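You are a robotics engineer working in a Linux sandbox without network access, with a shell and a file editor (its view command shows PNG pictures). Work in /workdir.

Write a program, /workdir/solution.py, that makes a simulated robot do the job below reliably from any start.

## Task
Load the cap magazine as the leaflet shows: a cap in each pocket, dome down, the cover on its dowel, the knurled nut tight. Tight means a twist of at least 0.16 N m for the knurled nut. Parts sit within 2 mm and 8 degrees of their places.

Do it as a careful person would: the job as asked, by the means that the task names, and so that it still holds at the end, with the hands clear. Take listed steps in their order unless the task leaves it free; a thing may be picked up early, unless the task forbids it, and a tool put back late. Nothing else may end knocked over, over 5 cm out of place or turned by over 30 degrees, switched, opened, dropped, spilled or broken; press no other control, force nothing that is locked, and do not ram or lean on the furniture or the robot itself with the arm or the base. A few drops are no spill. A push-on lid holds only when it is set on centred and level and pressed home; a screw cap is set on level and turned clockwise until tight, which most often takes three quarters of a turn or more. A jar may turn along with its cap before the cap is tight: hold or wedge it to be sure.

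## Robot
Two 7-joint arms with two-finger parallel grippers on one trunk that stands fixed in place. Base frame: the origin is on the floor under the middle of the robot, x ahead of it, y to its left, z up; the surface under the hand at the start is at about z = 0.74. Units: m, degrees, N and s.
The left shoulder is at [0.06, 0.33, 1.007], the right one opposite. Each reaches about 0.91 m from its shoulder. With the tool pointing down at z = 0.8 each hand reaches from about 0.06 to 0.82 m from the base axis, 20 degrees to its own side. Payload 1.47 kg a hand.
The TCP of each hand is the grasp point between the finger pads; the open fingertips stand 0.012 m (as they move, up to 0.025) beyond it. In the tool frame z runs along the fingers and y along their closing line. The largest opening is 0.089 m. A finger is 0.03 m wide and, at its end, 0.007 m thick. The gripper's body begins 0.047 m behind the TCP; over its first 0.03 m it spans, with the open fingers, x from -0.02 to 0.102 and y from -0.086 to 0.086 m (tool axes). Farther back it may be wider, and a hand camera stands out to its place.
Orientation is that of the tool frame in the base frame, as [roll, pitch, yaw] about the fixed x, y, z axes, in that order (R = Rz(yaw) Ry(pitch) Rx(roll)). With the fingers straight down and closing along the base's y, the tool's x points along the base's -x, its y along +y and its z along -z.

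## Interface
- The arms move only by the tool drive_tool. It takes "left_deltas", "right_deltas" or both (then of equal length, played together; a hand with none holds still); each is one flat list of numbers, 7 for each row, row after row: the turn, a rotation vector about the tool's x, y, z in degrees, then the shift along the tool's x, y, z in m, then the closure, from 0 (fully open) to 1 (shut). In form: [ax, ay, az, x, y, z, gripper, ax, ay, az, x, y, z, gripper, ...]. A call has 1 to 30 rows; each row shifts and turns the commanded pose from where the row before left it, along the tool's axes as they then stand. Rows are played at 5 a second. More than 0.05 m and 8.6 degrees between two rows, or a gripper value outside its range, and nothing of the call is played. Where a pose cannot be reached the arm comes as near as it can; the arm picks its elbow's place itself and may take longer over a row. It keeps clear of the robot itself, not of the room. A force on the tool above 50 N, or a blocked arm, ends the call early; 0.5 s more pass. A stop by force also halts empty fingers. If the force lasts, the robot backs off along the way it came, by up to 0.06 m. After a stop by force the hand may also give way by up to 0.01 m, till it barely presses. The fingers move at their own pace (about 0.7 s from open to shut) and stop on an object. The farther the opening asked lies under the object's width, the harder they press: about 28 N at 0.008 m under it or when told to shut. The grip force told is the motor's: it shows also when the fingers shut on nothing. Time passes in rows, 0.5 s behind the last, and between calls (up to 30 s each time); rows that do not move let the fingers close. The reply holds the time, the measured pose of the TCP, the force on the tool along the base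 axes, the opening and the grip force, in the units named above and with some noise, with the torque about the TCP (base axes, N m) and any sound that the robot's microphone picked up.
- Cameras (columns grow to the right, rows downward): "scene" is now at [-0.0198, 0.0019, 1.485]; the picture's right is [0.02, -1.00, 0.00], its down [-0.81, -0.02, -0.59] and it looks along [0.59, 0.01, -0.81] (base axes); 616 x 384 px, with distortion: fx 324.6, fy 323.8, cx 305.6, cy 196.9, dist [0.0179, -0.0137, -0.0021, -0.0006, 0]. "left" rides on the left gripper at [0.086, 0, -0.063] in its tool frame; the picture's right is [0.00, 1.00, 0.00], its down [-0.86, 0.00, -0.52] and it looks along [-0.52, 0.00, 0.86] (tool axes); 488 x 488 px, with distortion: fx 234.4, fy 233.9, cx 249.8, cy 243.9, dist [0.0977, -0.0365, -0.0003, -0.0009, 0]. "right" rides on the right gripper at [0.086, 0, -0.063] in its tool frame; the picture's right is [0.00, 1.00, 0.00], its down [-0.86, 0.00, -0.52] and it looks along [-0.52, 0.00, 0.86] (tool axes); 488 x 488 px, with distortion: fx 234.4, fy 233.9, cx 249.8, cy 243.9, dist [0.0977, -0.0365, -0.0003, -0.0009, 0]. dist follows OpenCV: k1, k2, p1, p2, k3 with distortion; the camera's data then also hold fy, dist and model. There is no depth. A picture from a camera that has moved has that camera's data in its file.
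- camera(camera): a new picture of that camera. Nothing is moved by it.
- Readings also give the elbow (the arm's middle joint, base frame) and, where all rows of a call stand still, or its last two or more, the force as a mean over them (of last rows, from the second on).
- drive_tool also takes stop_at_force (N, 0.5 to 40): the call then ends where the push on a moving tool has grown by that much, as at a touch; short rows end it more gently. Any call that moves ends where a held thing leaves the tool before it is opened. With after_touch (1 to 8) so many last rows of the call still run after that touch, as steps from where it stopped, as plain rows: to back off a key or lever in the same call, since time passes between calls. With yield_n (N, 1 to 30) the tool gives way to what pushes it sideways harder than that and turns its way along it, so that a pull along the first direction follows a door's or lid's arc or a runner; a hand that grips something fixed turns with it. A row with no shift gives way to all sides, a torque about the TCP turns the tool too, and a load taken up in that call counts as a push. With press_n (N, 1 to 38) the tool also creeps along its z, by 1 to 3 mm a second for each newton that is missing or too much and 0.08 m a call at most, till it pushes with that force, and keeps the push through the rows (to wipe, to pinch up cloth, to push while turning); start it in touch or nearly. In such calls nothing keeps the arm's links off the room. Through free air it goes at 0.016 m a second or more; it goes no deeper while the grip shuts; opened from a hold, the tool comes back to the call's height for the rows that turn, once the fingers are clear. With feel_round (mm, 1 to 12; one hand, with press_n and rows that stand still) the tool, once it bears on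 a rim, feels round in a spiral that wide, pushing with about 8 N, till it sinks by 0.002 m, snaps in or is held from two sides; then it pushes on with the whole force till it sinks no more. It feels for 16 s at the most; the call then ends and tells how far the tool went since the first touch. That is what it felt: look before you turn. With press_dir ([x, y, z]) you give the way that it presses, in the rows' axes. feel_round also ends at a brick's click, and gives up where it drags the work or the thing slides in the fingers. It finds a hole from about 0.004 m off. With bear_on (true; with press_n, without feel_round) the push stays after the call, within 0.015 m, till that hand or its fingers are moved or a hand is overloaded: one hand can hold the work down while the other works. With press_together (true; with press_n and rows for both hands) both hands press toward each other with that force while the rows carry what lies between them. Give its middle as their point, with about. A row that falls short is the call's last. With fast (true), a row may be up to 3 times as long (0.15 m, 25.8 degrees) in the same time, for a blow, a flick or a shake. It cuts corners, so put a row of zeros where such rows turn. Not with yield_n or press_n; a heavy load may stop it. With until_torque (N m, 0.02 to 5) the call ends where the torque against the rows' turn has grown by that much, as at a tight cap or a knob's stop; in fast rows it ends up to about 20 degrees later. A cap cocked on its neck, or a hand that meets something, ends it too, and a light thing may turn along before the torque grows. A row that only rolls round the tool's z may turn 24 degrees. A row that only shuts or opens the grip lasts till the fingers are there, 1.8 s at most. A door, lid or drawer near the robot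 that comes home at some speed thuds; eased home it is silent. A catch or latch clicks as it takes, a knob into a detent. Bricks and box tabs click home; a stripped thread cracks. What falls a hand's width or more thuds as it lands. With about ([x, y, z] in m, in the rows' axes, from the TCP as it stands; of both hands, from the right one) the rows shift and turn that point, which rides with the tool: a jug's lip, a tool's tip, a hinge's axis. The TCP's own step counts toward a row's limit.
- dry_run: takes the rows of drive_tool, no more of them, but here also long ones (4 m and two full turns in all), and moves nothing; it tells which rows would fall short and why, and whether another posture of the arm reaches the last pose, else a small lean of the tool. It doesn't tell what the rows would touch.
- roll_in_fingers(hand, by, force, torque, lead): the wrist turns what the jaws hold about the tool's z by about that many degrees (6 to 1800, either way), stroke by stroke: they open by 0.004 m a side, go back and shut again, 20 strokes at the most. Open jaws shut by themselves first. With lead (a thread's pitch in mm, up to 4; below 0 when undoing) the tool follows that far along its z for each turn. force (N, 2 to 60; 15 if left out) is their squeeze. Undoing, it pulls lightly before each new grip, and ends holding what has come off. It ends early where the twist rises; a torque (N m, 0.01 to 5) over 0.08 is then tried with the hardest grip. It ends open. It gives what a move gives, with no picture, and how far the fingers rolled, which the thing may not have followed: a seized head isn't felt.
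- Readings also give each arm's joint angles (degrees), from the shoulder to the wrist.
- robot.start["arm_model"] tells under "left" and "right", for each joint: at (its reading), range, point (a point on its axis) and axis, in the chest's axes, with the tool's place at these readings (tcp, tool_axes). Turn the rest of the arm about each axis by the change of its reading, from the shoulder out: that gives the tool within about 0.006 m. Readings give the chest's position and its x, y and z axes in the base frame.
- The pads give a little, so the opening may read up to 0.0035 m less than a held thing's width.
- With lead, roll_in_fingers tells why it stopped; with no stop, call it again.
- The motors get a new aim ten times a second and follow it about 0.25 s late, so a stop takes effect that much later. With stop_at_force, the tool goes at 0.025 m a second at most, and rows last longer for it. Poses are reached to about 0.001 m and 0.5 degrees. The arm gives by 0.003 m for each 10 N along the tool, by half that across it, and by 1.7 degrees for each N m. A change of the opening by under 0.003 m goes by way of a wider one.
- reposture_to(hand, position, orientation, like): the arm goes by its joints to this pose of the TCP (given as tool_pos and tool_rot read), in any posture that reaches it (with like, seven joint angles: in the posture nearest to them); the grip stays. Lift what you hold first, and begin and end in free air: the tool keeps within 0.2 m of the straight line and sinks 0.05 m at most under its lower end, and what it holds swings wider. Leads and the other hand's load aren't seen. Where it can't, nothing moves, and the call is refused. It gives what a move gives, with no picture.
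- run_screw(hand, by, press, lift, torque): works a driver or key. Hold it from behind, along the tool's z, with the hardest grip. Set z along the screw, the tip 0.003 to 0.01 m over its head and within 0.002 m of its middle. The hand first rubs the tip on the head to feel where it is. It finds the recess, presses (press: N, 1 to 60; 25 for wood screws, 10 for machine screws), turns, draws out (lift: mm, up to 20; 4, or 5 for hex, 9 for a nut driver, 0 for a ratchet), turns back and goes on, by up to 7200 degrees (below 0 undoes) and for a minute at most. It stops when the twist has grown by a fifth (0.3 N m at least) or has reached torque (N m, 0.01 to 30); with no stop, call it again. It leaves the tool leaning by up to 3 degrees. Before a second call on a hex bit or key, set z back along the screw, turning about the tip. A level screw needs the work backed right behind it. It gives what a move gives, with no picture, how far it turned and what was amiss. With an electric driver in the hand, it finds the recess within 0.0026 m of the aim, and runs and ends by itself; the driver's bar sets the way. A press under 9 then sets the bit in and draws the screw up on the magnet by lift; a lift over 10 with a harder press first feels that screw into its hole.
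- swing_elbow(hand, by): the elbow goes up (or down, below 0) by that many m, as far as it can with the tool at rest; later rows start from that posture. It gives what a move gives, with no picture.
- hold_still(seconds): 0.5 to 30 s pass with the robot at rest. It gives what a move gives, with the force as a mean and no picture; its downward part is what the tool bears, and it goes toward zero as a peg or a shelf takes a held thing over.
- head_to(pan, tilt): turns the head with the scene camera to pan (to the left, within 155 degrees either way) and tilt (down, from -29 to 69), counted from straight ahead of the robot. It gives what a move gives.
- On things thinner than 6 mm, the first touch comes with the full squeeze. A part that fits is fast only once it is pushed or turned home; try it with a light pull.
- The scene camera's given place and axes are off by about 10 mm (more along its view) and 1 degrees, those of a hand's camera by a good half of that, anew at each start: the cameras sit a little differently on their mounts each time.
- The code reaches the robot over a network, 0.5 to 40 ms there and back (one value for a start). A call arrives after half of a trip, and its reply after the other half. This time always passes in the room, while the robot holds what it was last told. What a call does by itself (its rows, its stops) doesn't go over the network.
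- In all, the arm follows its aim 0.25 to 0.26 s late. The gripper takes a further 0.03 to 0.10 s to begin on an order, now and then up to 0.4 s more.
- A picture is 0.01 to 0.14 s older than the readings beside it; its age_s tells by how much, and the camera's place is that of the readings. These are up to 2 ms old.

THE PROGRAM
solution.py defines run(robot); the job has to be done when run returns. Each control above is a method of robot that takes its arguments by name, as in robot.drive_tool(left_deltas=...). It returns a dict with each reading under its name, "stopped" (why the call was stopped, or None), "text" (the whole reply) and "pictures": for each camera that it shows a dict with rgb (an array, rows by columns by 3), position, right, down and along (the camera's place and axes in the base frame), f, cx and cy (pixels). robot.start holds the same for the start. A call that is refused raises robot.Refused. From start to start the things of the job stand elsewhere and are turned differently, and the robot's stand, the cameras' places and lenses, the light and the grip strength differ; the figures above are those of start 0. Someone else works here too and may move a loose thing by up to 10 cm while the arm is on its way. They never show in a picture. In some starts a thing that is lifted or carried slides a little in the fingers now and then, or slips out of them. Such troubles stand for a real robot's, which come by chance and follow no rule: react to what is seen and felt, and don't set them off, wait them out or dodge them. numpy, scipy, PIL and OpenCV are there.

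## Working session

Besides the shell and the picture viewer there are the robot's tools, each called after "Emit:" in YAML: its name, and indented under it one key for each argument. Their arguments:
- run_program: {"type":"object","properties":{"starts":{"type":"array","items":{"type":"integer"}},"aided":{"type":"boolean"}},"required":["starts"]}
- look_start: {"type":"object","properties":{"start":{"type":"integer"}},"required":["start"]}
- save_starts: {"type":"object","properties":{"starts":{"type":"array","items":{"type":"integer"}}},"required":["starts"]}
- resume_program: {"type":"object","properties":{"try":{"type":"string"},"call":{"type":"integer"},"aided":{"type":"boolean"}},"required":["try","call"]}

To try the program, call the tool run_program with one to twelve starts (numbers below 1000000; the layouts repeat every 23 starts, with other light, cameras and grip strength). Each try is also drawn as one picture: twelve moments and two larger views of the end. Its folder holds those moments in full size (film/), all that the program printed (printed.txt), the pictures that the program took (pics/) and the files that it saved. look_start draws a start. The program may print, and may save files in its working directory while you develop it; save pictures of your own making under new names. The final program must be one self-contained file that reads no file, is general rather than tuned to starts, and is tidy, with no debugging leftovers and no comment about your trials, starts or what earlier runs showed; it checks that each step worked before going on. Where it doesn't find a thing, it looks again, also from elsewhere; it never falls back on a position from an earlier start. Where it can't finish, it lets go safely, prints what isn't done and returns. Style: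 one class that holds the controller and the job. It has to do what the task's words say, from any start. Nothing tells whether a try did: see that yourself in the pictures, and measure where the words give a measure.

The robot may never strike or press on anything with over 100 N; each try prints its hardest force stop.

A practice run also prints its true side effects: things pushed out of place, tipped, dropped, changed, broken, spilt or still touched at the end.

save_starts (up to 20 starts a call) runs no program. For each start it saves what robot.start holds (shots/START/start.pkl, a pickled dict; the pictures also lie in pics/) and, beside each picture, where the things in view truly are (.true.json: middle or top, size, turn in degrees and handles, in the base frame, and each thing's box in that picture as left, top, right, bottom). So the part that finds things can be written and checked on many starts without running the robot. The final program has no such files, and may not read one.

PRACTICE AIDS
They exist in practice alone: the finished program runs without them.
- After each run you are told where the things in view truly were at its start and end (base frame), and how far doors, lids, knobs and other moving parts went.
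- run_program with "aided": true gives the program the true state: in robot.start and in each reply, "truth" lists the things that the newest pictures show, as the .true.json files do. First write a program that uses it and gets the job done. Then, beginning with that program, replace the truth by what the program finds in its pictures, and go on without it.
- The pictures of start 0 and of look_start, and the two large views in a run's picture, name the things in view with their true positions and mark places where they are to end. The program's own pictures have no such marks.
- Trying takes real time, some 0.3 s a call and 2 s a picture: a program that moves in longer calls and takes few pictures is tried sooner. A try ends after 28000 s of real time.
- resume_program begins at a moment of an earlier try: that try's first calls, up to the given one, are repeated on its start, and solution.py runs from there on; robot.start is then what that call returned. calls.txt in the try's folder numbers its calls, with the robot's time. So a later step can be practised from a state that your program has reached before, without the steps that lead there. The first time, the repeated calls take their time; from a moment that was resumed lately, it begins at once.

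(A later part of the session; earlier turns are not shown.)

```bash
cd /workdir && cat src/1_head.py
```

```text
"""Loads the cap magazine: the rotor, eight caps, the cover and the knurled nut.

Poses are 4 x 4 matrices in the robot's base frame. A part's frame has its origin in the middle
of its underside and z along its axis; the magazine's frame stands on the bench under the
spindle, with x toward the dowel. The tool's attitude is told by its heading (the side that its
camera is on) and its tilt (the fingers swung out toward that side).
"""
from functools import lru_cache, partial
from itertools import product
from types import SimpleNamespace as Record

import cv2
import numpy as np
from scipy.ndimage import binary_fill_holes, gaussian_filter1d, map_coordinates
from scipy.optimize import least_squares
from scipy.spatial.transform import Rotation

HANDS = ('left', 'right')
SIDE = {'left': 1, 'right': -1}
DOWN = np.diag([1.0, -1.0, -1.0])
CAMERA_MOUNT = np.array([0.0861, 0.0, -0.0632])
FULL_OPENING = 0.0889
FINGER_HALF = 0.015
FINGER_GAP = 0.0012
GRIP_TILTS = np.radians([-25, -12, 0, 12, 22, 32, 45, 55, 65])
GRIP_OFFSETS = np.array([0, 6, -6, 9, -9, 12, -12, 15, -15]) / 1000
ENDWISE = 0.74
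BENCH_GUESS = 0.74
WARM, BLUE, TINTED, RED = range(4)

# The magazine: heights over the bench, and places in its own frame.
PLATE_MIDDLE, PLATE_HALF, PLATE_TOP = np.array([0.0077, 0.0]), np.array([0.0776, 0.085]), 0.0103
DISH_RADIUS, DISH_RIM, DISH_FLOOR = 0.0556, 0.0419, 0.0336
SPINDLE_TOP, DOWEL_TOP, DOWEL_AT = 0.090, 0.076, 0.0635
DISC_RADIUS, DISC_TOP = 0.0505, 0.014
POCKET_AT, POCKET_RADIUS, PIN_AT = 0.0393, 0.0085, 0.022
CAP_RIM, CAP_HEIGHT = 0.007, 0.023
POCKET_ANGLES = np.radians(22.5 + 45 * np.arange(8))
SEAT_HEIGHTS = {'rotor': DISH_FLOOR, 'cover': DISH_FLOOR + 0.030, 'nut': DISH_FLOOR + 0.046}
TRAY_HALF, TRAY_TOP = (0.045, 0.087), 0.014
LEAFLET_HALF, LEAFLET_LEAN = 0.21, np.radians(26)
THREAD_PITCH, NUT_TORQUE = 1.25, 0.3

# The leaflet's steps, each with the places that it fills; the pockets go by number.
STEPS = (('rotor',), (7, 0, 1, 6), (2, 3, 4, 5), ('cover',), ('nut',))

# rings: (radius, height) of the outline; band and width: the stretch that the fingers grip;
# floor: how low they may reach when the part is put in.
PARTS = {
    'rotor': Record(rings=((0.0505, 0), (0.0505, 0.014), (0.014, 0.030)), middle=0.012, round=False,
                    band=(0.014, 0.030), width=0.028, floor=0.017),
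    'cap': Record(rings=((0.0035, 0), (0.0065, 0.0025), (0.008, 0.0065), (0.008, 0.015), (0.008, 0.023)),
                  middle=0.012, round=True, band=(0.0065, 0.023), width=0.016, floor=0.013),
    'cover': Record(rings=((0.055, 0), (0.055, 0.004), (0.017, 0.016)), middle=0.009, round=False,
                    band=(0.004, 0.016), width=0.034, floor=0.0062),
    'nut': Record(rings=((0.008, 0), (0.015, 0.006), (0.015, 0.018)), middle=0.010, round=True,
                  band=(0.006, 0.018), width=0.030, floor=0.005),
}


class MagazineLoader:
    def __init__(self, robot):
        self.robot = robot
        self.now = dict(robot.start)
        self.closure = dict.fromkeys(HANDS, 0.0)
        self.reading_offset = {hand: np.zeros(3) for hand in HANDS}
        self.arm_offset = {hand: np.zeros(3) for hand in HANDS}
        self.mount_error = {camera: np.zeros(6) for camera in (*HANDS, 'scene')}
        self.bench_colour = {}
        self.parked = set()
        self.magazine = None
        self.tray = None
        self.leaflet = None
        self.loose = {}
        self.numbered = 0
        self.seated = {}
        self.held = None
        self.stock_taken = False
        self.pockets_checked = True
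        self.nut_tight = False

    # ------------------------------------------------------------------ geometry

    @staticmethod
    def pose(position=(0, 0, 0), turn=0.0, axes=None):
        pose = np.eye(4)
        cos, sin = np.cos(turn), np.sin(turn)
        pose[:3, :3] = [[cos, -sin, 0], [sin, cos, 0], [0, 0, 1]] if axes is None else axes
        pose[:3, 3] = position
        return pose

    @staticmethod
    def carry(pose, points):
        return np.asarray(points) @ pose[:3, :3].T + pose[:3, 3]

    @staticmethod
    def wrap(angle):
        return (angle + np.pi) % (2 * np.pi) - np.pi

    @staticmethod
    def turn_of(pose):
        return np.arctan2(pose[1, 0], pose[0, 0])

    @staticmethod
    def shifted(pose, shift):
        pose = pose.copy()
        pose[:3, 3] += shift
        return pose

    def raised(self, pose, rise):
        return self.shifted(pose, [0, 0, rise])

    def swung(self, pose, rotation, height):
        """The pose turned by a rotation vector, about the point that high on its own axis."""
        axes = cv2.Rodrigues(np.array(rotation, float))[0] @ pose[:3, :3]
        return self.pose(pose[:3, 3] + height * (pose[:3, 2] - axes[:, 2]), axes=axes)

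    def aligned(self, pose, axis, height):
        """The pose swung the short way till its own axis lies along the given one."""
        about = np.cross(pose[:3, 2], axis)
        sine = np.linalg.norm(about)
        return self.swung(pose, about / (sine + 1e-12) * np.arctan2(sine, pose[:3, 2] @ axis), height)

    @staticmethod
    def lean_of(pose):
        """How far a part's axis is off the vertical, and toward which side."""
        x, y, z = pose[:3, 2]
        return np.arctan2(np.hypot(x, y), z), np.arctan2(y, x) if np.hypot(x, y) > 0.02 else 0.0

    @staticmethod
    def attitude(heading, tilt=0.0, bank=0.0):
        return Rotation.from_euler('ZYX', [heading, -tilt, bank]).as_matrix() @ DOWN

    @staticmethod
    def angles_of(tool):
        return Rotation.from_matrix(tool[:3, :3] @ DOWN).as_euler('ZYX') * [1, -1, 1]

    @staticmethod
    def ring(radius, height, count, middle=(0, 0)):
        angle = (np.arange(count) + 0.5) * 2 * np.pi / count
        return np.stack([middle[0] + radius * np.cos(angle), middle[1] + radius * np.sin(angle),
                         np.full(count, height)], 1)

    @staticmethod
    def tip_length(opening):
        """How far the fingertips stand beyond the TCP; the fingers swing on 55 mm links."""
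        return np.sqrt(0.055 ** 2 - (opening / 2 - 0.009) ** 2) - 0.030

    def gripper_boxes(self, opening):
        """Camera, palm, body, wrist and fingers as boxes (lower and upper corner) in the tool frame."""
        inner, tip = opening / 2, self.tip_length(opening)
        boxes = [((0.02, -0.025, -0.085), (0.102, 0.025, -0.047)),
                 ((-0.02, -0.06, -0.077), (0.02, 0.06, -0.047)),
                 ((-0.056, -0.062, -0.15), (0.042, 0.062, -0.083)),
                 ((-0.06, -0.08, -0.32), (0.06, 0.08, -0.16))]
        for thickness, half, far, near in ((0.0065, FINGER_HALF, 0.0, 0.013), (0.012, FINGER_HALF, 0.013, 0.04),
                                           (0.02, 0.018, 0.04, 0.05), (0.044, 0.02, 0.05, 0.07)):
            boxes.append(((-half, inner, tip - near), (half, inner + thickness, tip - far)))
            boxes.append(((-half, -inner - thickness, tip - near), (half, -inner, tip - far)))
        return np.array(boxes)

    @lru_cache(maxsize=32)
    def gripper_points(self, opening):
        points = []
        for low, high in self.gripper_boxes(opening):
            step = np.interp(self.tip_length(opening) - high[2], (0, 0.04, 0.11, 0.18), (0.0033, 0.01, 0.012, 0.02))
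            counts = np.ceil((high - low) / step).astype(int) + 1
            grid = np.stack(np.meshgrid(*map(np.linspace, low, high, counts)), -1).reshape(-1, 3)
            points.append(grid[((grid == low) | (grid == high)).any(1)])
        return np.vstack(points)

    @staticmethod
    def circles(kind):
        """A part's outline as circles: radius, height and middle."""
        circles = [(radius, height, (0, 0)) for radius, height in PARTS[kind].rings]
        return circles + [(0.011, 0.0045, (DOWEL_AT, 0))] * (kind == 'cover')

    @lru_cache(maxsize=4)
    def part_points(self, kind):
        return np.vstack([self.ring(radius, height, 24, middle) for radius, height, middle in self.circles(kind)])

    def outline(self, thing):
        return self.carry(thing.pose, self.part_points(thing.kind))

    def middle_of(self, thing):
        return self.carry(thing.pose, [0, 0, PARTS[thing.kind].middle])

    @property
    def bench(self):
        return self.magazine[2, 3]

    @staticmethod
    def kind_for(place):
        return place if place in PARTS else 'cap'

    def seat(self, place):
        if place in SEAT_HEIGHTS:
            return self.raised(self.magazine, SEAT_HEIGHTS[place])
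        angle = POCKET_ANGLES[place]
        return self.magazine @ self.pose([POCKET_AT * np.cos(angle), POCKET_AT * np.sin(angle), DISH_FLOOR])

    # ------------------------------------------------------------------ what is in the way

    def obstacles(self, ignore=None, loose=True):
        """Upright blocks with rounded corners: x, y, turn, half length, half width, radius, top."""
        fixed = [(*PLATE_MIDDLE, 0, *PLATE_HALF, 0, PLATE_TOP), (0, 0, 0, 0, 0, DISH_RADIUS, DISH_RIM),
                 (0, 0, 0, 0, 0, 0.005, SPINDLE_TOP), (0.0395, 0, np.pi / 4, 0.017, 0.017, 0.01, DISH_FLOOR),
                 (DOWEL_AT, 0, 0, 0, 0, 0.007, 0.064), (DOWEL_AT, 0, 0, 0, 0, 0.004, DOWEL_TOP)]
        fixed += [(*PLATE_MIDDLE + (PLATE_HALF - 0.01) * corner, 0, 0, 0, 0.006, 0.016)
                  for corner in product((1, -1), repeat=2)]
        blocks = [(*self.carry(self.magazine, [x, y, 0])[:2], self.turn_of(self.magazine) + turn, *size,
                   self.bench + top) for x, y, turn, *size, top in fixed]
        if self.tray is not None:
            blocks.append((*self.tray[:2, 3], self.turn_of(self.tray), *TRAY_HALF, 0, self.bench + TRAY_TOP))
        for thing in [*self.seated.values(), *(self.loose.values() if loose else ())]:
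            if ignore is None or thing.number != ignore.number:
                slope = np.hypot(*thing.pose[:2, 2])
                for radius, height, middle in self.circles(thing.kind):
                    x, y, z = self.carry(thing.pose, [*middle, height])
                    blocks.append((x, y, 0, 0, 0, radius, z + radius * slope))
        return np.array(blocks)

    @staticmethod
    def beside(blocks, points):
        """Seen from above, how far each point is outside each block."""
        x, y, turn, length, width, radius, _ = blocks.T[..., None]
        x, y, cos, sin = points[:, 0] - x, points[:, 1] - y, np.cos(turn), np.sin(turn)
        along, across = np.abs(x * cos + y * sin) - length, np.abs(y * cos - x * sin) - width
        inside = np.minimum(np.maximum(along, across), 0)
        return np.hypot(np.maximum(along, 0), np.maximum(across, 0)) + inside - radius

    def ground(self, blocks, points):
        """The height of whatever lies under each point."""
        return np.where(self.beside(blocks, points) <= 0, blocks[:, 6:], self.bench).max(0)

    def footing(self, thing):
        """The height of what a part lies on or is sunk in."""
        around = self.middle_of(thing) + self.ring(PARTS[thing.kind].width / 2 + 0.002, 0, 15)
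        return np.median(self.ground(self.obstacles(thing), around))

    def clearance(self, blocks, points):
        """The least distance from the points to the blocks and the leaflet, told up to 0.02 m."""
        least = 0.02
        if self.leaflet is not None:
            behind, aside, height = self.carry(np.linalg.inv(self.leaflet), points).T
            before = height * np.sin(LEAFLET_LEAN) - behind * np.cos(LEAFLET_LEAN) - np.minimum(0.08 * height, 0.005)
            least = min(least, np.maximum(before, np.abs(aside) - LEAFLET_HALF - 0.008).min())
        points = points[points[:, 2] < blocks[:, 6].max() + 0.02]
        if len(points):
            middle = points.mean(0, keepdims=True)
            blocks = blocks[self.beside(blocks, middle)[:, 0] < np.hypot(*(points - middle)[:, :2].T).max() + 0.02]
            least = np.maximum(self.beside(blocks, points), points[:, 2] - blocks[:, 6:]).min(initial=least)
        return least

    def clear_above(self, tool, points, blocks):
        """The pose, raised till the hand passes well over the bench and all that stands on it."""
        points = self.carry(tool, points)
        rise = max(0.0, self.bench + 0.035 - points[:, 2].min())
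        while tool[2, 3] + rise < self.bench + 0.23 and self.clearance(blocks, points + [0, 0, rise]) < 0.014:
            rise += 0.006
        return self.raised(tool, rise)

    # ------------------------------------------------------------------ the arms

    def ask(self, control, **arguments):
        reply = getattr(self.robot, control)(**arguments)
        self.now.update(reply)
        return reply

    def tool(self, hand):
        axes = Rotation.from_euler('xyz', self.now[hand + '_tool_rot'], degrees=True).as_matrix()
        return self.pose(self.now[hand + '_tool_pos'] + self.reading_offset[hand] + self.arm_offset[hand], axes=axes)

    def opening(self, hand):
        return self.now[hand + '_gripper_width']

    @staticmethod
    def from_shoulder(hand, point):
        return np.asarray(point) - np.array([0.06, 0.33 * SIDE[hand], 1.007])[:len(point)]

    def bearing(self, hand, point):
        x, y = self.from_shoulder(hand, point[:2])
        return np.arctan2(y, x)

    def distance(self, hand, point):
        return np.linalg.norm(self.from_shoulder(hand, point[:2]))

    def nearer_hand(self, point):
        return min(HANDS, key=lambda hand: self.distance(hand, point) + 0.05 * (hand in self.parked))

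    def posture(self, hand, tool):
        """For a pose, with the elbow up: the spare reach, the wrist's bend and the last joint's turn."""
        along = tool[:3, 2]
        hub = forearm = self.from_shoulder(hand, tool[:3, 3] - 0.247 * along)
        for _ in range(5):
            out = forearm - (forearm @ along) * along
            out /= np.linalg.norm(out) + 1e-9
            wrist = hub - 0.076 * out
            span = np.linalg.norm(wrist)
            slope = np.arcsin(wrist[2] / span) - np.arccos(min(1, (span ** 2 + 0.0347) / (0.7024 * span))) - 0.2225
            forearm = np.array([*np.cos(slope) * wrist[:2] / np.hypot(*wrist[:2]), np.sin(slope)])
        return 0.649 - span, np.arccos(forearm @ along), np.arctan2(out @ tool[:3, 1], out @ tool[:3, 0])

    def within_reach(self, hand, tool, spare=0.02):
        """The pose, drawn toward the shoulder as far as the arm needs."""
        bearing = self.bearing(hand, tool[:3, 3])
        for _ in range(60):
            if self.posture(hand, tool)[0] >= spare:
                break
            tool = self.shifted(tool, [-0.005 * np.cos(bearing), -0.005 * np.sin(bearing), 0])
        return tool

    def between(self, hand, start, end, step, turn=np.radians(7.5)):
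        """Poses along a straight move that turns the way the wrist joint allows."""
        angles = []
        for tool in (start, end):
            bearing = self.bearing(hand, tool[:3, 3] - 0.247 * tool[:3, 2])
            heading, tilt, bank = self.angles_of(tool)
            angles.append(np.array([bearing + self.wrap(heading - bearing), tilt, bank]))
        shift, change = end[:3, 3] - start[:3, 3], angles[1] - angles[0]
        if abs(self.wrap(change[0])) < 0.3:
            change[0] = self.wrap(change[0])
        count = int(max(np.linalg.norm(shift) / step, np.linalg.norm(change) / turn)) + 1
        return [self.pose(start[:3, 3] + shift * share, axes=self.attitude(*(angles[0] + change * share)))
                for share in np.arange(1, count + 1) / count]

    def move(self, hand, *targets, step=0.036, rest=0, **options):
        """Drives through the targets; tells why the arm stopped, or None."""
        self.parked.discard(hand)
        last, rows = self.tool(hand), []
        for target in targets:
            for tool in self.between(hand, last, target, step):
                change = np.linalg.inv(last) @ tool
                turn = Rotation.from_matrix(change[:3, :3]).as_rotvec(degrees=True)
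                rows.append([*turn, *change[:3, 3], self.closure[hand]])
                last = tool
        rows += [[0.0] * 6 + [self.closure[hand]]] * rest
        for first in range(0, len(rows), 30):
            deltas = [float(value) for row in rows[first:first + 30] for value in row]
            stopped = self.ask('drive_tool', **{hand + '_deltas': deltas}, **options)['stopped']
            if stopped:
                return stopped
        return None

    def rise(self, hand, height, step, **options):
        return self.move(hand, self.raised(self.tool(hand), height), step=step, **options)

    def miss(self, hand, target):
        """The tool's distance from a pose, a degree counted as 2 mm."""
        change = np.linalg.inv(self.tool(hand)) @ target
        return max(np.linalg.norm(change[:3, 3]), Rotation.from_matrix(change[:3, :3]).magnitude() * 0.115)

    def settle(self, hand, target, within=0.0005):
        """Corrects what is left of a move, unless the tool is pressing on something."""
        for _ in range(5):
            if self.miss(hand, target) < within or np.linalg.norm(self.now[hand + '_wrist_force']) > 8:
                break
            self.move(hand, target, step=0.01)

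    def unwind(self, hand):
        """Turns the last joint back to the middle of its range."""
        step = self.pose(turn=SIDE[hand] * np.radians(self.now[hand + '_joint angles'][6]) / 12)
        self.move(hand, *(self.tool(hand) @ np.linalg.matrix_power(step, count + 1) for count in range(12)))

    def set_fingers(self, hand, opening):
        closure = float(np.clip(1 - opening / FULL_OPENING, 0, 1))
        if closure != self.closure[hand]:
            self.closure[hand] = closure
            self.ask('drive_tool', **{hand + '_deltas': [0.0] * 6 + [closure]})

    def park(self, hand):
        """Stands the arm aside, elbow up and last joint in the middle of its range."""
        if hand in self.parked:
            return
        position = [0.38, 0.47 * SIDE[hand], 1.03]
        rest = self.pose(position, axes=self.attitude(self.bearing(hand, position)))
        if self.magazine is not None:
            self.go_over(hand, rest)
        try:
            self.ask('reposture_to', hand=hand, position=position, like=[-20.0, -20.0, 0.0, 120.0, 0.0, 70.0, 0.0],
                     orientation=Rotation.from_matrix(rest[:3, :3]).as_euler('xyz', degrees=True).tolist())
        except self.robot.Refused:
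            self.move(hand, rest)
        self.parked.add(hand)

    def go_over(self, hand, target):
        """Goes up, across and down to the target, no higher than what stands between asks for."""
        start, points = self.tool(hand), self.gripper_points(round(max(self.opening(hand), 0.016), 3))
        if self.held:
            points = np.vstack([points, self.carry(self.held.in_tool, self.part_points(self.held.thing.kind))])
        blocks = self.obstacles(self.held and self.held.thing)
        corners, way = [target], [start]
        if self.miss(hand, target) > 0.1:
            for index, end in enumerate((start, target)):
                heading, tilt, _ = self.angles_of(end)
                if tilt > np.radians(34):
                    eased = self.pose(end[:3, 3], axes=self.attitude(heading, np.radians(25)))
                    corners.insert(-1 if index else 0, self.within_reach(hand, eased))
        for corner in corners:
            way += self.between(hand, way[-1], corner, 0.025, np.radians(7))
        way = [self.clear_above(self.within_reach(hand, tool, 0.005), points, blocks) for tool in way]
        steps = np.arange(len(way))
        heights = np.array([tool[2, 3] for tool in way])
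        heights = (heights - 0.024 * np.abs(steps[:, None] - steps)).max(1)
        way = [self.within_reach(hand, self.raised(tool, height - tool[2, 3]), 0.004)
               for tool, height in zip(way, heights)]
        return self.move(hand, *way, target, rest=1)

    def travel(self, hand, target):
        """Parks the other arm and brings this one to the target; tells whether it got there."""
        self.park(HANDS[1 - HANDS.index(hand)])
        stopped = self.go_over(hand, target)
        if not stopped and self.miss(hand, target) > 0.004:
            stopped = self.move(hand, target, rest=1)
        return not stopped and self.miss(hand, target) < 0.006
```

```bash
cd /workdir && cat src/2_see.py; cat tail.py
```

```text
    # ------------------------------------------------------------------ the cameras

    def look(self, camera):
        picture = self.ask('camera', camera=camera)['pictures'][camera]
        view = Record(camera=camera, **picture)
        left, _, right = np.linalg.svd(np.array([view.right, view.down, view.along]).T)
        view.axes, view.boxes = left @ right, None
        rgb = view.rgb.astype(np.float32)
        if camera in HANDS:
            view.position = view.position + self.arm_offset[camera]
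            view.tool, view.boxes = self.tool(camera), self.gripper_boxes(self.opening(camera))
        if camera not in self.bench_colour:
            grid = np.mgrid[0.3:0.8:0.01, -0.4:0.4:0.01, BENCH_GUESS:1:1].reshape(3, -1).T
            column, row = np.round(self.project(view, grid[self.in_view(view, grid)])).astype(int).T
            self.bench_colour[camera] = np.median(rgb[row, column], 0)
        view.colour = rgb / self.bench_colour[camera]
        warm = view.colour[..., 0] - view.colour[..., 2]
        tinted = 2 * np.clip(self.warmth(view.colour), 0, 0.3) + 0.25 * np.clip(warm, 0, 1.2)
        view.layers = np.stack([warm, -warm, tinted, view.colour[..., 0]])
        return view

    def look_at(self, hand, point, distance, roll=0, tilt=30):
        """A picture by a hand's camera, aimed at a point from that far; the angles are in degrees."""
        axes = self.attitude(self.bearing(hand, point) + np.radians(roll), np.radians(tilt))
        camera = np.asarray(point) - distance * axes @ [-0.52, 0, 0.854]
        tool = self.within_reach(hand, self.pose(camera - axes @ CAMERA_MOUNT, axes=axes))
        self.set_fingers(hand, FULL_OPENING)
        self.travel(hand, self.clear_above(tool, self.gripper_points(FULL_OPENING), self.obstacles()))
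        return self.look(hand)

    def eye(self, view):
        error = self.mount_error[view.camera]
        return view.position + view.axes @ error[:3], view.axes @ cv2.Rodrigues(error[3:])[0]

    def project(self, view, points):
        origin, axes = self.eye(view)
        seen = (np.atleast_2d(points) - origin) @ axes
        x, y = np.clip(seen[:, :2] / np.maximum(seen[:, 2:], 1e-6), -1.3, 1.3).T
        k1, k2, p1, p2, k3 = view.dist
        square = x * x + y * y
        gain = 1 + square * (k1 + square * (k2 + square * k3))
        return np.stack([view.f * (x * gain + 2 * p1 * x * y + p2 * (square + 2 * x * x)) + view.cx,
                         view.fy * (y * gain + p1 * (square + 2 * y * y) + 2 * p2 * x * y) + view.cy], 1)

    def on_level(self, view, pixel, height):
        """Where the ray through a pixel comes to a height, or to each of several."""
        origin, axes = self.eye(view)
        lens = np.array([[view.f, 0, view.cx], [0, view.fy, view.cy], [0, 0, 1]])
        flat = cv2.undistortPoints(np.array(pixel, float).reshape(1, 1, 2), lens, np.array(view.dist, float))
        ray = axes @ [*flat[0, 0], 1]
        return origin + np.multiply.outer((height - origin[2]) / min(ray[2], -1e-3), ray)

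    def in_view(self, view, points, margin=0.001):
        """Which points lie in the picture and are not behind the camera's own hand."""
        points = np.atleast_2d(points)
        pixels = self.project(view, points)
        seen = ((pixels > 4) & (pixels < np.array(view.rgb.shape[1::-1]) - 5)).all(1)
        if view.boxes is not None:
            to_tool = np.linalg.inv(view.tool)
            origin = self.carry(to_tool, self.eye(view)[0])
            rays = self.carry(to_tool, points) - origin + 1e-9
            for low, high in view.boxes[1:]:
                first, second = (low - margin - origin) / rays, (high + margin - origin) / rays
                enter, leave = np.minimum(first, second).max(1), np.maximum(first, second).min(1)
                seen &= (enter > np.minimum(leave, 1)) | (leave < 0)
        return seen

    def behind(self, view, pose, points, radius, height):
        """Which points of a frame are hidden by a boss of that size on its axis."""
        origin = self.carry(np.linalg.inv(pose), self.eye(view)[0])
        rise = (height - points[:, 2:]) / (origin[2] - points[:, 2:])
        ways = points + (origin - points) * rise * np.linspace(0, 1, 5)[:, None, None]
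        return (np.hypot(ways[..., 0], ways[..., 1]) < radius).any(0) & (points[:, 2] < height)

    def behind_dish(self, view, points, radius=DISH_RADIUS, height=DISH_RIM):
        points = self.carry(np.linalg.inv(self.magazine), points)
        return self.behind(view, self.magazine, points, radius, height) & (np.hypot(*points[:, :2].T) > DISH_RADIUS)

    def from_above(self, view, middle, half, height, cell):
        """The picture laid on a level plane: colours, where they are valid, and the cells' places."""
        steps = np.arange(-half, half + cell / 2, cell)
        x, y = np.meshgrid(middle[0] + steps, middle[1] + steps, indexing='ij')
        places = np.stack([x, y, np.full_like(x, height)], -1)
        pixels = self.project(view, places.reshape(-1, 3)).reshape(*x.shape, 2).astype(np.float32)
        valid = self.in_view(view, places.reshape(-1, 3), 0.003).reshape(x.shape)
        return cv2.remap(view.colour, pixels[..., 0], pixels[..., 1], cv2.INTER_LINEAR), valid, places

    def sample(self, view, layer, points):
        return map_coordinates(layer, self.project(view, points).T[::-1], order=1)

    @staticmethod
    def warmth(colour):
        return (colour[..., 0] - colour[..., 2]) / (colour[..., 0] + colour[..., 2] + 0.3)

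    # ------------------------------------------------------------------ fitting outlines

    def normals(self, view, points, tangents):
        step = self.project(view, points + 1e-3 * tangents) - self.project(view, points)
        return np.stack([-step[:, 1], step[:, 0]], 1) / (np.linalg.norm(step, axis=1)[:, None] + 1e-12)

    def circle_edge(self, view, pose, radius, height, count, middle=(0, 0), hole=False):
        """Points on a circle of a part's upper face, and in the picture their normals off the face."""
        points = self.ring(radius, height, count, middle)
        tangents = np.cross([0, 0, -1 if hole else 1], points - [*middle, height]) / radius
        return points, self.normals(view, self.carry(pose, points), tangents @ pose[:3, :3].T)

    def silhouette(self, view, pose, kind, count=48):
        """Points on the outline of a round part, and their outward normals in the picture."""
        points = np.vstack([self.ring(radius, height, 48) for radius, height in PARTS[kind].rings])
        pixels = self.project(view, self.carry(pose, points))
        hull = cv2.convexHull(pixels.astype(np.float32), returnPoints=False)[:, 0]
        following = np.roll(hull, -1)
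        sides = pixels[following] - pixels[hull]
        lengths = np.linalg.norm(sides, axis=1) + 1e-9
        marks = (np.arange(count) + 0.5) * lengths.sum() / count
        side = np.searchsorted(np.cumsum(lengths), marks)
        share = (1 - (np.cumsum(lengths)[side] - marks) / lengths[side])[:, None]
        normals = np.stack([sides[side, 1], -sides[side, 0]], 1) / lengths[side, None]
        normals *= np.sign(((pixels[hull[side]] - pixels.mean(0)) * normals).sum(1))[:, None]
        return points[hull[side]] * (1 - share) + points[following[side]] * share, normals

    def magazine_edges(self, view, pose):
        origin = self.carry(np.linalg.inv(pose), self.eye(view)[0])
        edges = []
        for out in np.array([[1, 0, 0], [0, 1, 0], [-1, 0, 0], [0, -1, 0]]):
            along, half = np.cross([0, 0, 1], out), np.array([*PLATE_HALF, 0])
            points = [*PLATE_MIDDLE, PLATE_TOP] + half * (out + np.linspace(-0.85, 0.85, 30)[:, None] * along)
            free = ((origin - points) @ out < 0.012) & ~self.behind(view, pose, points, 0.06, DISH_RIM)
            free &= np.hypot(points[:, 0] - 0.085, points[:, 1]) > 0.035
            normals = self.normals(view, self.carry(pose, points), pose[:3, :3] @ along)
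            edges.append((points[free], normals[free]))
        points, normals = self.circle_edge(view, pose, DISH_RADIUS, DISH_RIM, 48)
        backdrop = points + (points - origin) * (DISH_RIM - PLATE_TOP) / (origin[2] - DISH_RIM)
        free = (np.abs(backdrop[:, :2] - PLATE_MIDDLE) < PLATE_HALF - 0.004).all(1) & (points[:, 0] < 0.038)
        free &= ((origin - points)[:, :2] * points[:, :2]).sum(1) < 0
        return edges + [(points[free], -normals[free])]

    def rotor_edges(self, view, pose):
        edges = [self.circle_edge(view, pose, DISC_RADIUS, DISC_TOP, 48)]
        for angle in POCKET_ANGLES:
            middle = POCKET_AT * np.array([np.cos(angle), np.sin(angle)])
            edges.append(self.circle_edge(view, pose, POCKET_RADIUS, DISC_TOP, 16, middle, True))
        free = [~self.behind(view, pose, points, 0.016, 0.031) for points, _ in edges]
        return [(points[keep], normals[keep]) for (points, normals), keep in zip(edges, free)]

    def facing(self, view, pose):
        """The cosine between a part's axis and the way to the camera."""
        origin = self.carry(np.linalg.inv(pose), self.eye(view)[0])
        return origin[2] / np.linalg.norm(origin)

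    def round_edges(self, kind, view, pose, whole):
        """A cap's or the nut's upper face, or its whole outline; and the bore where that shows."""
        radius, top = PARTS[kind].rings[-1]
        edges = [self.silhouette(view, pose, kind) if whole else self.circle_edge(view, pose, radius, top, 32)]
        if kind == 'cap':
            if self.facing(view, pose) > 0.35 and not whole:
                edges.append(self.circle_edge(view, pose, 0.0061, top, 24, hole=True))
        elif self.facing(view, pose) > 0.35:
            edges.append(self.circle_edge(view, pose, 0.0044, top, 24, hole=True))
        elif self.facing(view, pose) < -0.35:
            edges.append(self.circle_edge(view, pose, 0.0044, 0, 24))
        return edges

    def edges_of(self, kind, view, pose, whole=False):
        """A thing's visible edges: points in its frame, normals along which its colour ends, and
        the picture's layer that shows this."""
        if kind == 'magazine':
            edges = self.magazine_edges(view, pose)
        elif kind == 'rotor':
            edges = self.rotor_edges(view, pose)
        elif kind == 'cover':
            edges = [self.circle_edge(view, pose, 0.017, 0.016, 48),
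                     self.circle_edge(view, pose, 0.0046, 0.016, 16, hole=True),
                     self.circle_edge(view, pose, 0.0095, 0.0045, 24, (DOWEL_AT, 0))]
        else:
            edges = self.round_edges(kind, view, pose, whole)
        points, normals = (np.vstack(column) for column in zip(*edges))
        layers = np.full(len(points), BLUE if kind in ('rotor', 'magazine') else WARM)
        if whole:
            layers[:len(edges[0][0])] = TINTED
        elif kind == 'cap':
            layers[len(edges[0][0]):] = RED
        seen = self.in_view(view, self.carry(pose, points), -0.0008 if kind == 'cap' else 0.001)
        if kind != 'magazine':
            seen &= ~self.behind_dish(view, self.carry(pose, points))
        return points[seen], normals[seen], layers[seen]

    @staticmethod
    def find_edges(view, pixels, normals, layers, reach):
        """How far along each normal its layer falls most steeply, and where it does fall."""
        steps = np.arange(-reach - 2, reach + 2.01, 0.5)
        column, row = pixels.T[..., None] + steps * normals.T[..., None]
        values = map_coordinates(view.layers, [layers[:, None] + 0 * row, row, column], order=1, mode='nearest')
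        fall = -2 * gaussian_filter1d(values, 1.5, axis=1, order=1)[:, 3:-3]
        best = np.clip(fall.argmax(1), 1, fall.shape[1] - 2)
        before, peak, after = (fall[np.arange(len(best)), best + k] for k in (-1, 0, 1))
        found = (peak >= before) & (peak >= after) & (peak > 0.03)
        return steps[3:-3][best] + 0.25 * (before - after) / np.minimum(before - 2 * peak + after, -1e-9), found

    def fit(self, kind, views, place, spread, reaches, whole=False):
        """Fits a thing's edges to pictures. place(values) gives its pose; the values are expected
        within spread of zero. Gives the values and the share of the edges that were matched."""
        spread = np.array(spread, float)
        values, matched = np.zeros(len(spread)), 0.0
        for reach in reaches:
            pose, marks, expected = place(values), [], 0
            for view in views:
                points, normals, layers = self.edges_of(kind, view, pose, whole)
                if len(points):
                    pixels = self.project(view, self.carry(pose, points))
                    offsets, found = self.find_edges(view, pixels, normals, layers, reach)
                    targets = (pixels * normals).sum(1) + offsets
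                    marks.append((view, points[found], normals[found], targets[found]))
                    expected += len(points)
            if sum(len(mark[1]) for mark in marks) < 8:
                return values, 0.0

            def misfit(scaled):
                pose = place(scaled * spread)
                return np.concatenate([(self.project(view, self.carry(pose, points)) * normals).sum(1) - targets
                                       for view, points, normals, targets in marks])

            def cost(scaled):
                scale = max(0.4, reach / 4)
                errors = misfit(scaled) / scale
                return np.r_[scale * np.sign(errors) * np.sqrt(np.log1p(errors ** 2)), 0.5 * scaled]

            scaled = least_squares(cost, values / spread, max_nfev=20).x
            values, matched = scaled * spread, (np.abs(misfit(scaled)) < 1).sum() / expected
        return values, matched

    # ------------------------------------------------------------------ finding the magazine

    @staticmethod
    def outside(x, y, half):
        """How far points are outside a rectangle, counted square to its sides."""
        return np.maximum(np.abs(x) - half[0], np.abs(y) - half[1])

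    def best_match(self, layer, places, pattern, reach, turns):
        """The score and the pose at which a pattern fits a level picture best. pattern(x, y) gives
        the area that should be high and those that should be low, all within reach."""
        cell = places[1, 0, 0] - places[0, 0, 0]
        count = round(reach / cell)
        x, y = np.mgrid[-count:count + 1, -count:count + 1] * cell
        inner, matches = np.s_[count:-count, count:-count], []
        for turn in np.radians(turns):
            high, *lows = pattern(x * np.cos(turn) + y * np.sin(turn), y * np.cos(turn) - x * np.sin(turn))
            kernel = high / high.sum() - np.mean([low / low.sum() for low in lows], 0)
            score = cv2.filter2D(layer.astype(np.float32), -1, kernel.astype(np.float32))[inner]
            matches.append((score.max(), self.pose(places[inner].reshape(-1, 3)[score.argmax()], turn)))
        return max(matches, key=lambda match: match[0])

    def spot_magazine(self, view, near, within):
        """The magazine's rough pose: a blue plate round a grey dish."""
        def pattern(x, y):
            grey = np.hypot(x - dish[0], y - dish[1]) < 0.06
            gap = self.outside(x - PLATE_MIDDLE[0], y, PLATE_HALF)
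            return (gap < 0) & ~grey, grey, (gap > 0) & (gap < 0.02)

        colour, valid, places = self.from_above(view, near, within + 0.12, BENCH_GUESS + PLATE_TOP, 0.002)
        blue = np.clip(-self.warmth(colour), 0, 0.15) * valid * (self.warmth(colour) > -0.38) * (colour.min(2) < 1.8)
        origin = self.eye(view)[0]
        dish = (near[:2] - origin[:2]) * (DISH_RIM - PLATE_TOP) / (origin[2] - BENCH_GUESS - DISH_RIM)
        score, pose = self.best_match(blue, places, pattern, 0.12, range(-44, 45, 2))
        return self.raised(pose, -PLATE_TOP) if score > 0.03 else None

    def find_magazine(self):
        for pan, tilt in ((0, 52), (20, 48), (-20, 48), (0, 62)):
            self.ask('head_to', pan=pan, tilt=tilt)
            self.magazine = self.spot_magazine(self.look('scene'), np.array([0.55, 0.0]), 0.35)
            if self.magazine is not None:
                return
        raise RuntimeError('the magazine was not found')

    def calibrate(self, hand):
        """Views the magazine from all sides: that gives the camera's true mount, the offset between
        the tool's reading and the camera's, and the magazine's pose as this arm has it."""
        def place(values):
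            self.mount_error[hand] = values[4:]
            return rough @ self.pose(values[:3], values[3])

        for distance, within in ((0.26, 0.08), (0.33, 0.16), (0.29, 0.12)):
            views = [self.look_at(hand, self.magazine[:3, 3], distance)]
            rough = self.spot_magazine(views[0], self.magazine[:3, 3], within)
            if rough is None:
                continue
            for roll, tilt, short in ((-60, 0, 0.05), (-135, 0, 0.05), (-60, 25, 0.025), (0, -12, 0.085),
                                      (60, 25, 0.025), (135, 0, 0.05), (60, 0, 0.05)):
                toward = self.pose(rough[:3, 3], self.bearing(hand, rough[:3, 3]) + np.radians(roll))
                views.append(self.look_at(hand, self.carry(toward, [-short, 0, 0]), distance - 0.025, roll, tilt))
            values, matched = self.fit('magazine', views, place, [0.01, 0.01, 0.005, 0.05] + [0.005] * 3 + [0.01] * 3,
                                       (14, 9, 5, 3, 2))
            if matched > 0.6:
                frames = np.vstack([np.c_[np.eye(3), view.tool[:3, :3]] for view in views])
                gaps = np.concatenate([view.position - view.tool[:3, 3] for view in views])
                self.reading_offset[hand] = np.linalg.lstsq(frames, gaps, rcond=None)[0][:3]
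                return place(values)
            self.mount_error[hand] = np.zeros(6)
        raise RuntimeError('the magazine could not be measured with the %s camera' % hand)

    def spot_pale(self, views, middle, half, height, pattern, reach, turns):
        """The pose of a pale thing whose edges lie that high over the bench, or None."""
        total, count = 0, 0
        for view in views:
            colour, valid, places = self.from_above(view, middle, half + reach, self.bench + height, 0.002)
            total, count = total + valid * np.log(np.clip(colour.min(2), 0.8, 2)), count + valid
        score, pose = self.best_match(total / np.maximum(count, 1), places, pattern, reach, turns)
        return self.raised(pose, -height) if score > 0.25 else None

    def spot_furniture(self, views):
        """Finds the pale things that stay put: the tray and the foot of the leaflet."""
        def tray(x, y):
            gap = self.outside(x, y, TRAY_HALF)
            return np.abs(gap + 0.004) < 0.004, np.abs(gap - 0.004) < 0.004

        def foot(x, y):
            inside = self.outside(x - 0.007, y, (0.004, LEAFLET_HALF)) < 0
            return inside, (self.outside(x - 0.003, y, (0.008, LEAFLET_HALF + 0.008)) < 0) & ~inside

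        spindle = self.magazine[:2, 3]
        self.tray = self.spot_pale(views, spindle, 0.4, TRAY_TOP, tray, 0.11, range(-90, 90, 2))
        self.leaflet = self.spot_pale(views, spindle + [0.25, 0], 0.2, 0.008, foot, 0.22, np.arange(-25, 25, 0.5))

    def survey(self, hand, spots=((0.03, 0.0), (-0.02, 0.27), (-0.24, 0.25)), distance=0.34):
        """Pictures of the hand's half of the bench, from above."""
        return [self.look_at(hand, self.carry(self.magazine, [ahead, aside * SIDE[hand], 0]), distance)
                for ahead, aside in spots]



# ---- development logging
import pickle, time, traceback
np.set_printoptions(suppress=True, precision=3, linewidth=200)
DROPS = {}      # development: how many carries of each kind are let fall on purpose
SEED = 0
FAKE_LOOSE = False
ON_SPINDLE = 0
DROP_RANGE = (0.0, 0.13)


def brief(thing):
    lean, toward = MagazineLoader.lean_of(thing.pose)
    mid = MagazineLoader.carry(thing.pose, [0, 0, PARTS[thing.kind].middle])
    return '%s#%d(%.1f %.1f %.1f lean %.0f to %.0f turn %.0f%s)' % (thing.kind, thing.number, *mid * 1000, np.degrees(lean), np.degrees(toward), np.degrees(MagazineLoader.turn_of(thing.pose)), ' ?' * bool(thing.doubt))


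class Dev(MagazineLoader):
    def __init__(self, robot):
        super().__init__(robot)
        self.log, self.calls, self.t0, self.lines, self.lastfit, self.carries = [], 0, time.time(), [], None, 0

    def ask(self, control, **arguments):
        reply = super().ask(control, **arguments)
        self.calls += 1
        odd = {k: v for k, v in reply.items() if not k.startswith(('left', 'right', 'chest', 'head', 'text', 'truth', 'clock', 'pictures', 'stopped', 'taken'))}
        if odd or reply.get('stopped'):
            self.note('reply', control, (reply.get('stopped') or '')[:110], odd, arguments.get('stop_at_force', ''))
        return reply

    def note(self, *a):
        self.lines.append(' '.join(str(x) for x in (self.calls, len(self.log), self.now['clock'], *a)))

    def look(self, camera):
        view = super().look(camera)
        stack = [f.name for f in traceback.extract_stack()[-9:-1]]
        stack = [n for k, n in enumerate(stack) if n not in stack[k + 1:]][-3:]
        state = {k: v for k, v in self.__dict__.items() if k not in ('robot', 'log', 'lines')}
        state['now'] = {k: v for k, v in self.now.items() if k not in ('pictures', 'arm_model', 'text')}
        self.log.append(dict(cam=camera, stack=stack, pic=self.now['pictures'][camera], state=pickle.dumps(state)))
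        return view

    def fit(self, *a, **k):
        self.lastfit = super().fit(*a, **k)
        return self.lastfit

    def fitted(self):
        return self.lastfit[0] * 1000, round(self.lastfit[1], 2)

    def calibrate(self, hand):
        pose = super().calibrate(hand)
        self.note('calib', hand, pose[:3, 3] * 1000, np.degrees(self.turn_of(pose)).round(2), self.mount_error[hand] * 1000, round(self.lastfit[1], 2), 'reading', self.reading_offset[hand] * 1000)
        return pose

    def take_stock(self):
        super().take_stock()
        self.note('tray', None if self.tray is None else ((self.tray - self.magazine)[:2, 3] * 1000, np.degrees(self.turn_of(self.tray)).round()), 'leaflet', None if self.leaflet is None else (self.leaflet[:2, 3], np.degrees(self.turn_of(self.leaflet)).round()))
        self.note('things', len(self.loose), [(t.kind, *t.pose[:2, 3].round(3).tolist()) for t in self.loose.values()])

    def update(self, view):
        before = {n: t.doubt for n, t in self.loose.items()}
        shown = super().update(view)
        new, missed = [brief(t) for n, t in self.loose.items() if n not in before and self.stock_taken], [brief(t) for n, t in self.loose.items() if t.doubt and before.get(n) is False]
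        if new or missed: self.note('update new', new, 'missed', missed)
        return shown

    def measure(self, thing, views):
        m = super().measure(thing, views)
        if m < 0.55 or thing.pose[2, 2] < 0.99: self.note('measure', len(views), brief(thing), round(m, 2))
        return m

    def orient(self, thing, views):
        m = super().orient(thing, views)
        self.note('orient', brief(thing), round(m, 2))
        return m

    def choose(self, places):
        t = time.process_time()
        thing, plan = super().choose(places)
        if plan: self.note('plan', brief(thing), plan.hand, np.degrees([self.angles_of(plan.tool)[0], plan.grip.tilt, plan.grip.end_tilt]).round(), 'at', np.array(plan.grip.at) * 1000, 'span', plan.grip.span, 'play', plan.play, '->', plan.goal.place, plan.goal.pose[:2, 3], 'cost %.1f cpu %.1f' % (plan.cost, time.process_time() - t))
        else: self.note('NO PLAN', brief(thing))
        return thing, plan

    def pick(self, thing, plan):
        ok = super().pick(thing, plan)
        if not ok: self.note('PICK FAILED', brief(thing), self.opening(plan.hand))
        return ok

    def check_hold(self):
        before = self.held.in_tool
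        ok = super().check_hold()
        self.note('hold' if ok else 'BAD HOLD', self.held.thing.kind, *self.fitted(), 'adopted' * (self.held.in_tool is not before))
        return ok

    def put_in(self, goal):
        self.carries += 1
        kind = self.held.thing.kind
        if not hasattr(self, 'rng'): self.rng, self.drops = np.random.default_rng(SEED + int(self.magazine[1, 3] * 1e7) % 100000), dict(DROPS)
        if self.drops.get(kind) and self.holds() and self.rng.random() < (0.6 if kind == 'cap' else 1):
            self.drops[kind] -= 1
            hand, start = self.held.hand, self.held_pose()
            if kind == 'cap':
                r, a = self.rng.uniform(0.02, 0.10), self.rng.uniform(0, 6.28)
                at = self.carry(self.magazine, [r * np.cos(a), r * np.sin(a), 0.075])
            else:
                way = start[:3, 3] - self.magazine[:3, 3]
                at = self.magazine[:3, 3] + way / np.linalg.norm(way) * self.rng.uniform(*DROP_RANGE) * (kind != 'nut' or self.rng.random() > ON_SPINDLE)
                at[2] = self.bench + 0.06
            tool = self.tool_for(self.pose(at, axes=goal.pose[:3, :3]))
            points = np.vstack([self.gripper_points(0.03), self.carry(self.held.in_tool, self.part_points(kind))])
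            self.travel(hand, self.within_reach(hand, self.clear_above(tool, points, self.obstacles(self.held.thing))))
            self.note('DROPPED ON PURPOSE', kind, (self.held_pose() - self.magazine)[:3, 3] * 1000)
            self.set_fingers(hand, self.held.grip.width + 0.012)
            self.set_fingers(hand, 0)
        ok = super().put_in(goal)
        self.note('put_in' if ok else 'PUT FAILED', goal.place, (self.held_pose() - goal.pose)[:3, 3] * 1000, self.opening(self.held.hand))
        return ok

    def put_down(self, goal):
        thing = self.held.thing
        if not self.holds(): return False
        ok = super().put_down(goal)
        self.note('put_down' if ok else 'PUT DOWN FAILED', brief(thing))
        return ok

    def sits(self, place, views):
        ok = super().sits(place, views)
        caller = traceback.extract_stack()[-2].name
        if caller == 'check_pockets':
            self.pocket_notes.append('%s:%s%s z%.1f m%.2f' % (place, '+' if ok else '-', '' if ok == (place in self.seated) else 'CHANGED', self.lastfit[0][2] * 1000, self.lastfit[1]))
        else:
            self.note('CLAIMED' * bool(ok and caller == 'inspect'), 'sits' if ok else 'NOT SEATED', place, *self.fitted())
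        return ok

    def check_pockets(self):
        self.pocket_notes = []
        super().check_pockets()
        self.note('pockets', ' | '.join(self.pocket_notes))

    def tighten(self):
        super().tighten()
        if FAKE_LOOSE and not hasattr(self, 'faked'):
            self.faked, self.nut_tight = True, False
            self.note('FAKED LOOSE')

    def unwind(self, hand):
        before = self.now[hand + '_joint angles']
        super().unwind(hand)
        self.note('unwind', hand, before, self.now[hand + '_joint angles'])

    def unscrew(self):
        ok = super().unscrew()
        self.note('UNSCREW', ok, (self.held_pose() - self.seat('nut'))[:3, 3] * 1000, self.opening(self.held.hand))
        return ok

    def search(self, kind):
        self.note('SEARCH', kind)
        super().search(kind)


def run(robot):
    job = Dev(robot)
    try:
        job.run()
    except BaseException:
        job.lines.append(traceback.format_exc())
        print(traceback.format_exc()[-600:])
    for k in range(0, len(job.log), 40): pickle.dump(job.log[k:k + 40], open('log%d.pkl' % (k // 40), 'wb'))
    open('notes.txt', 'w').write('\n'.join(job.lines) + '\n')
    print('real', round(time.time() - job.t0), 'pics', len(job.log))
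```

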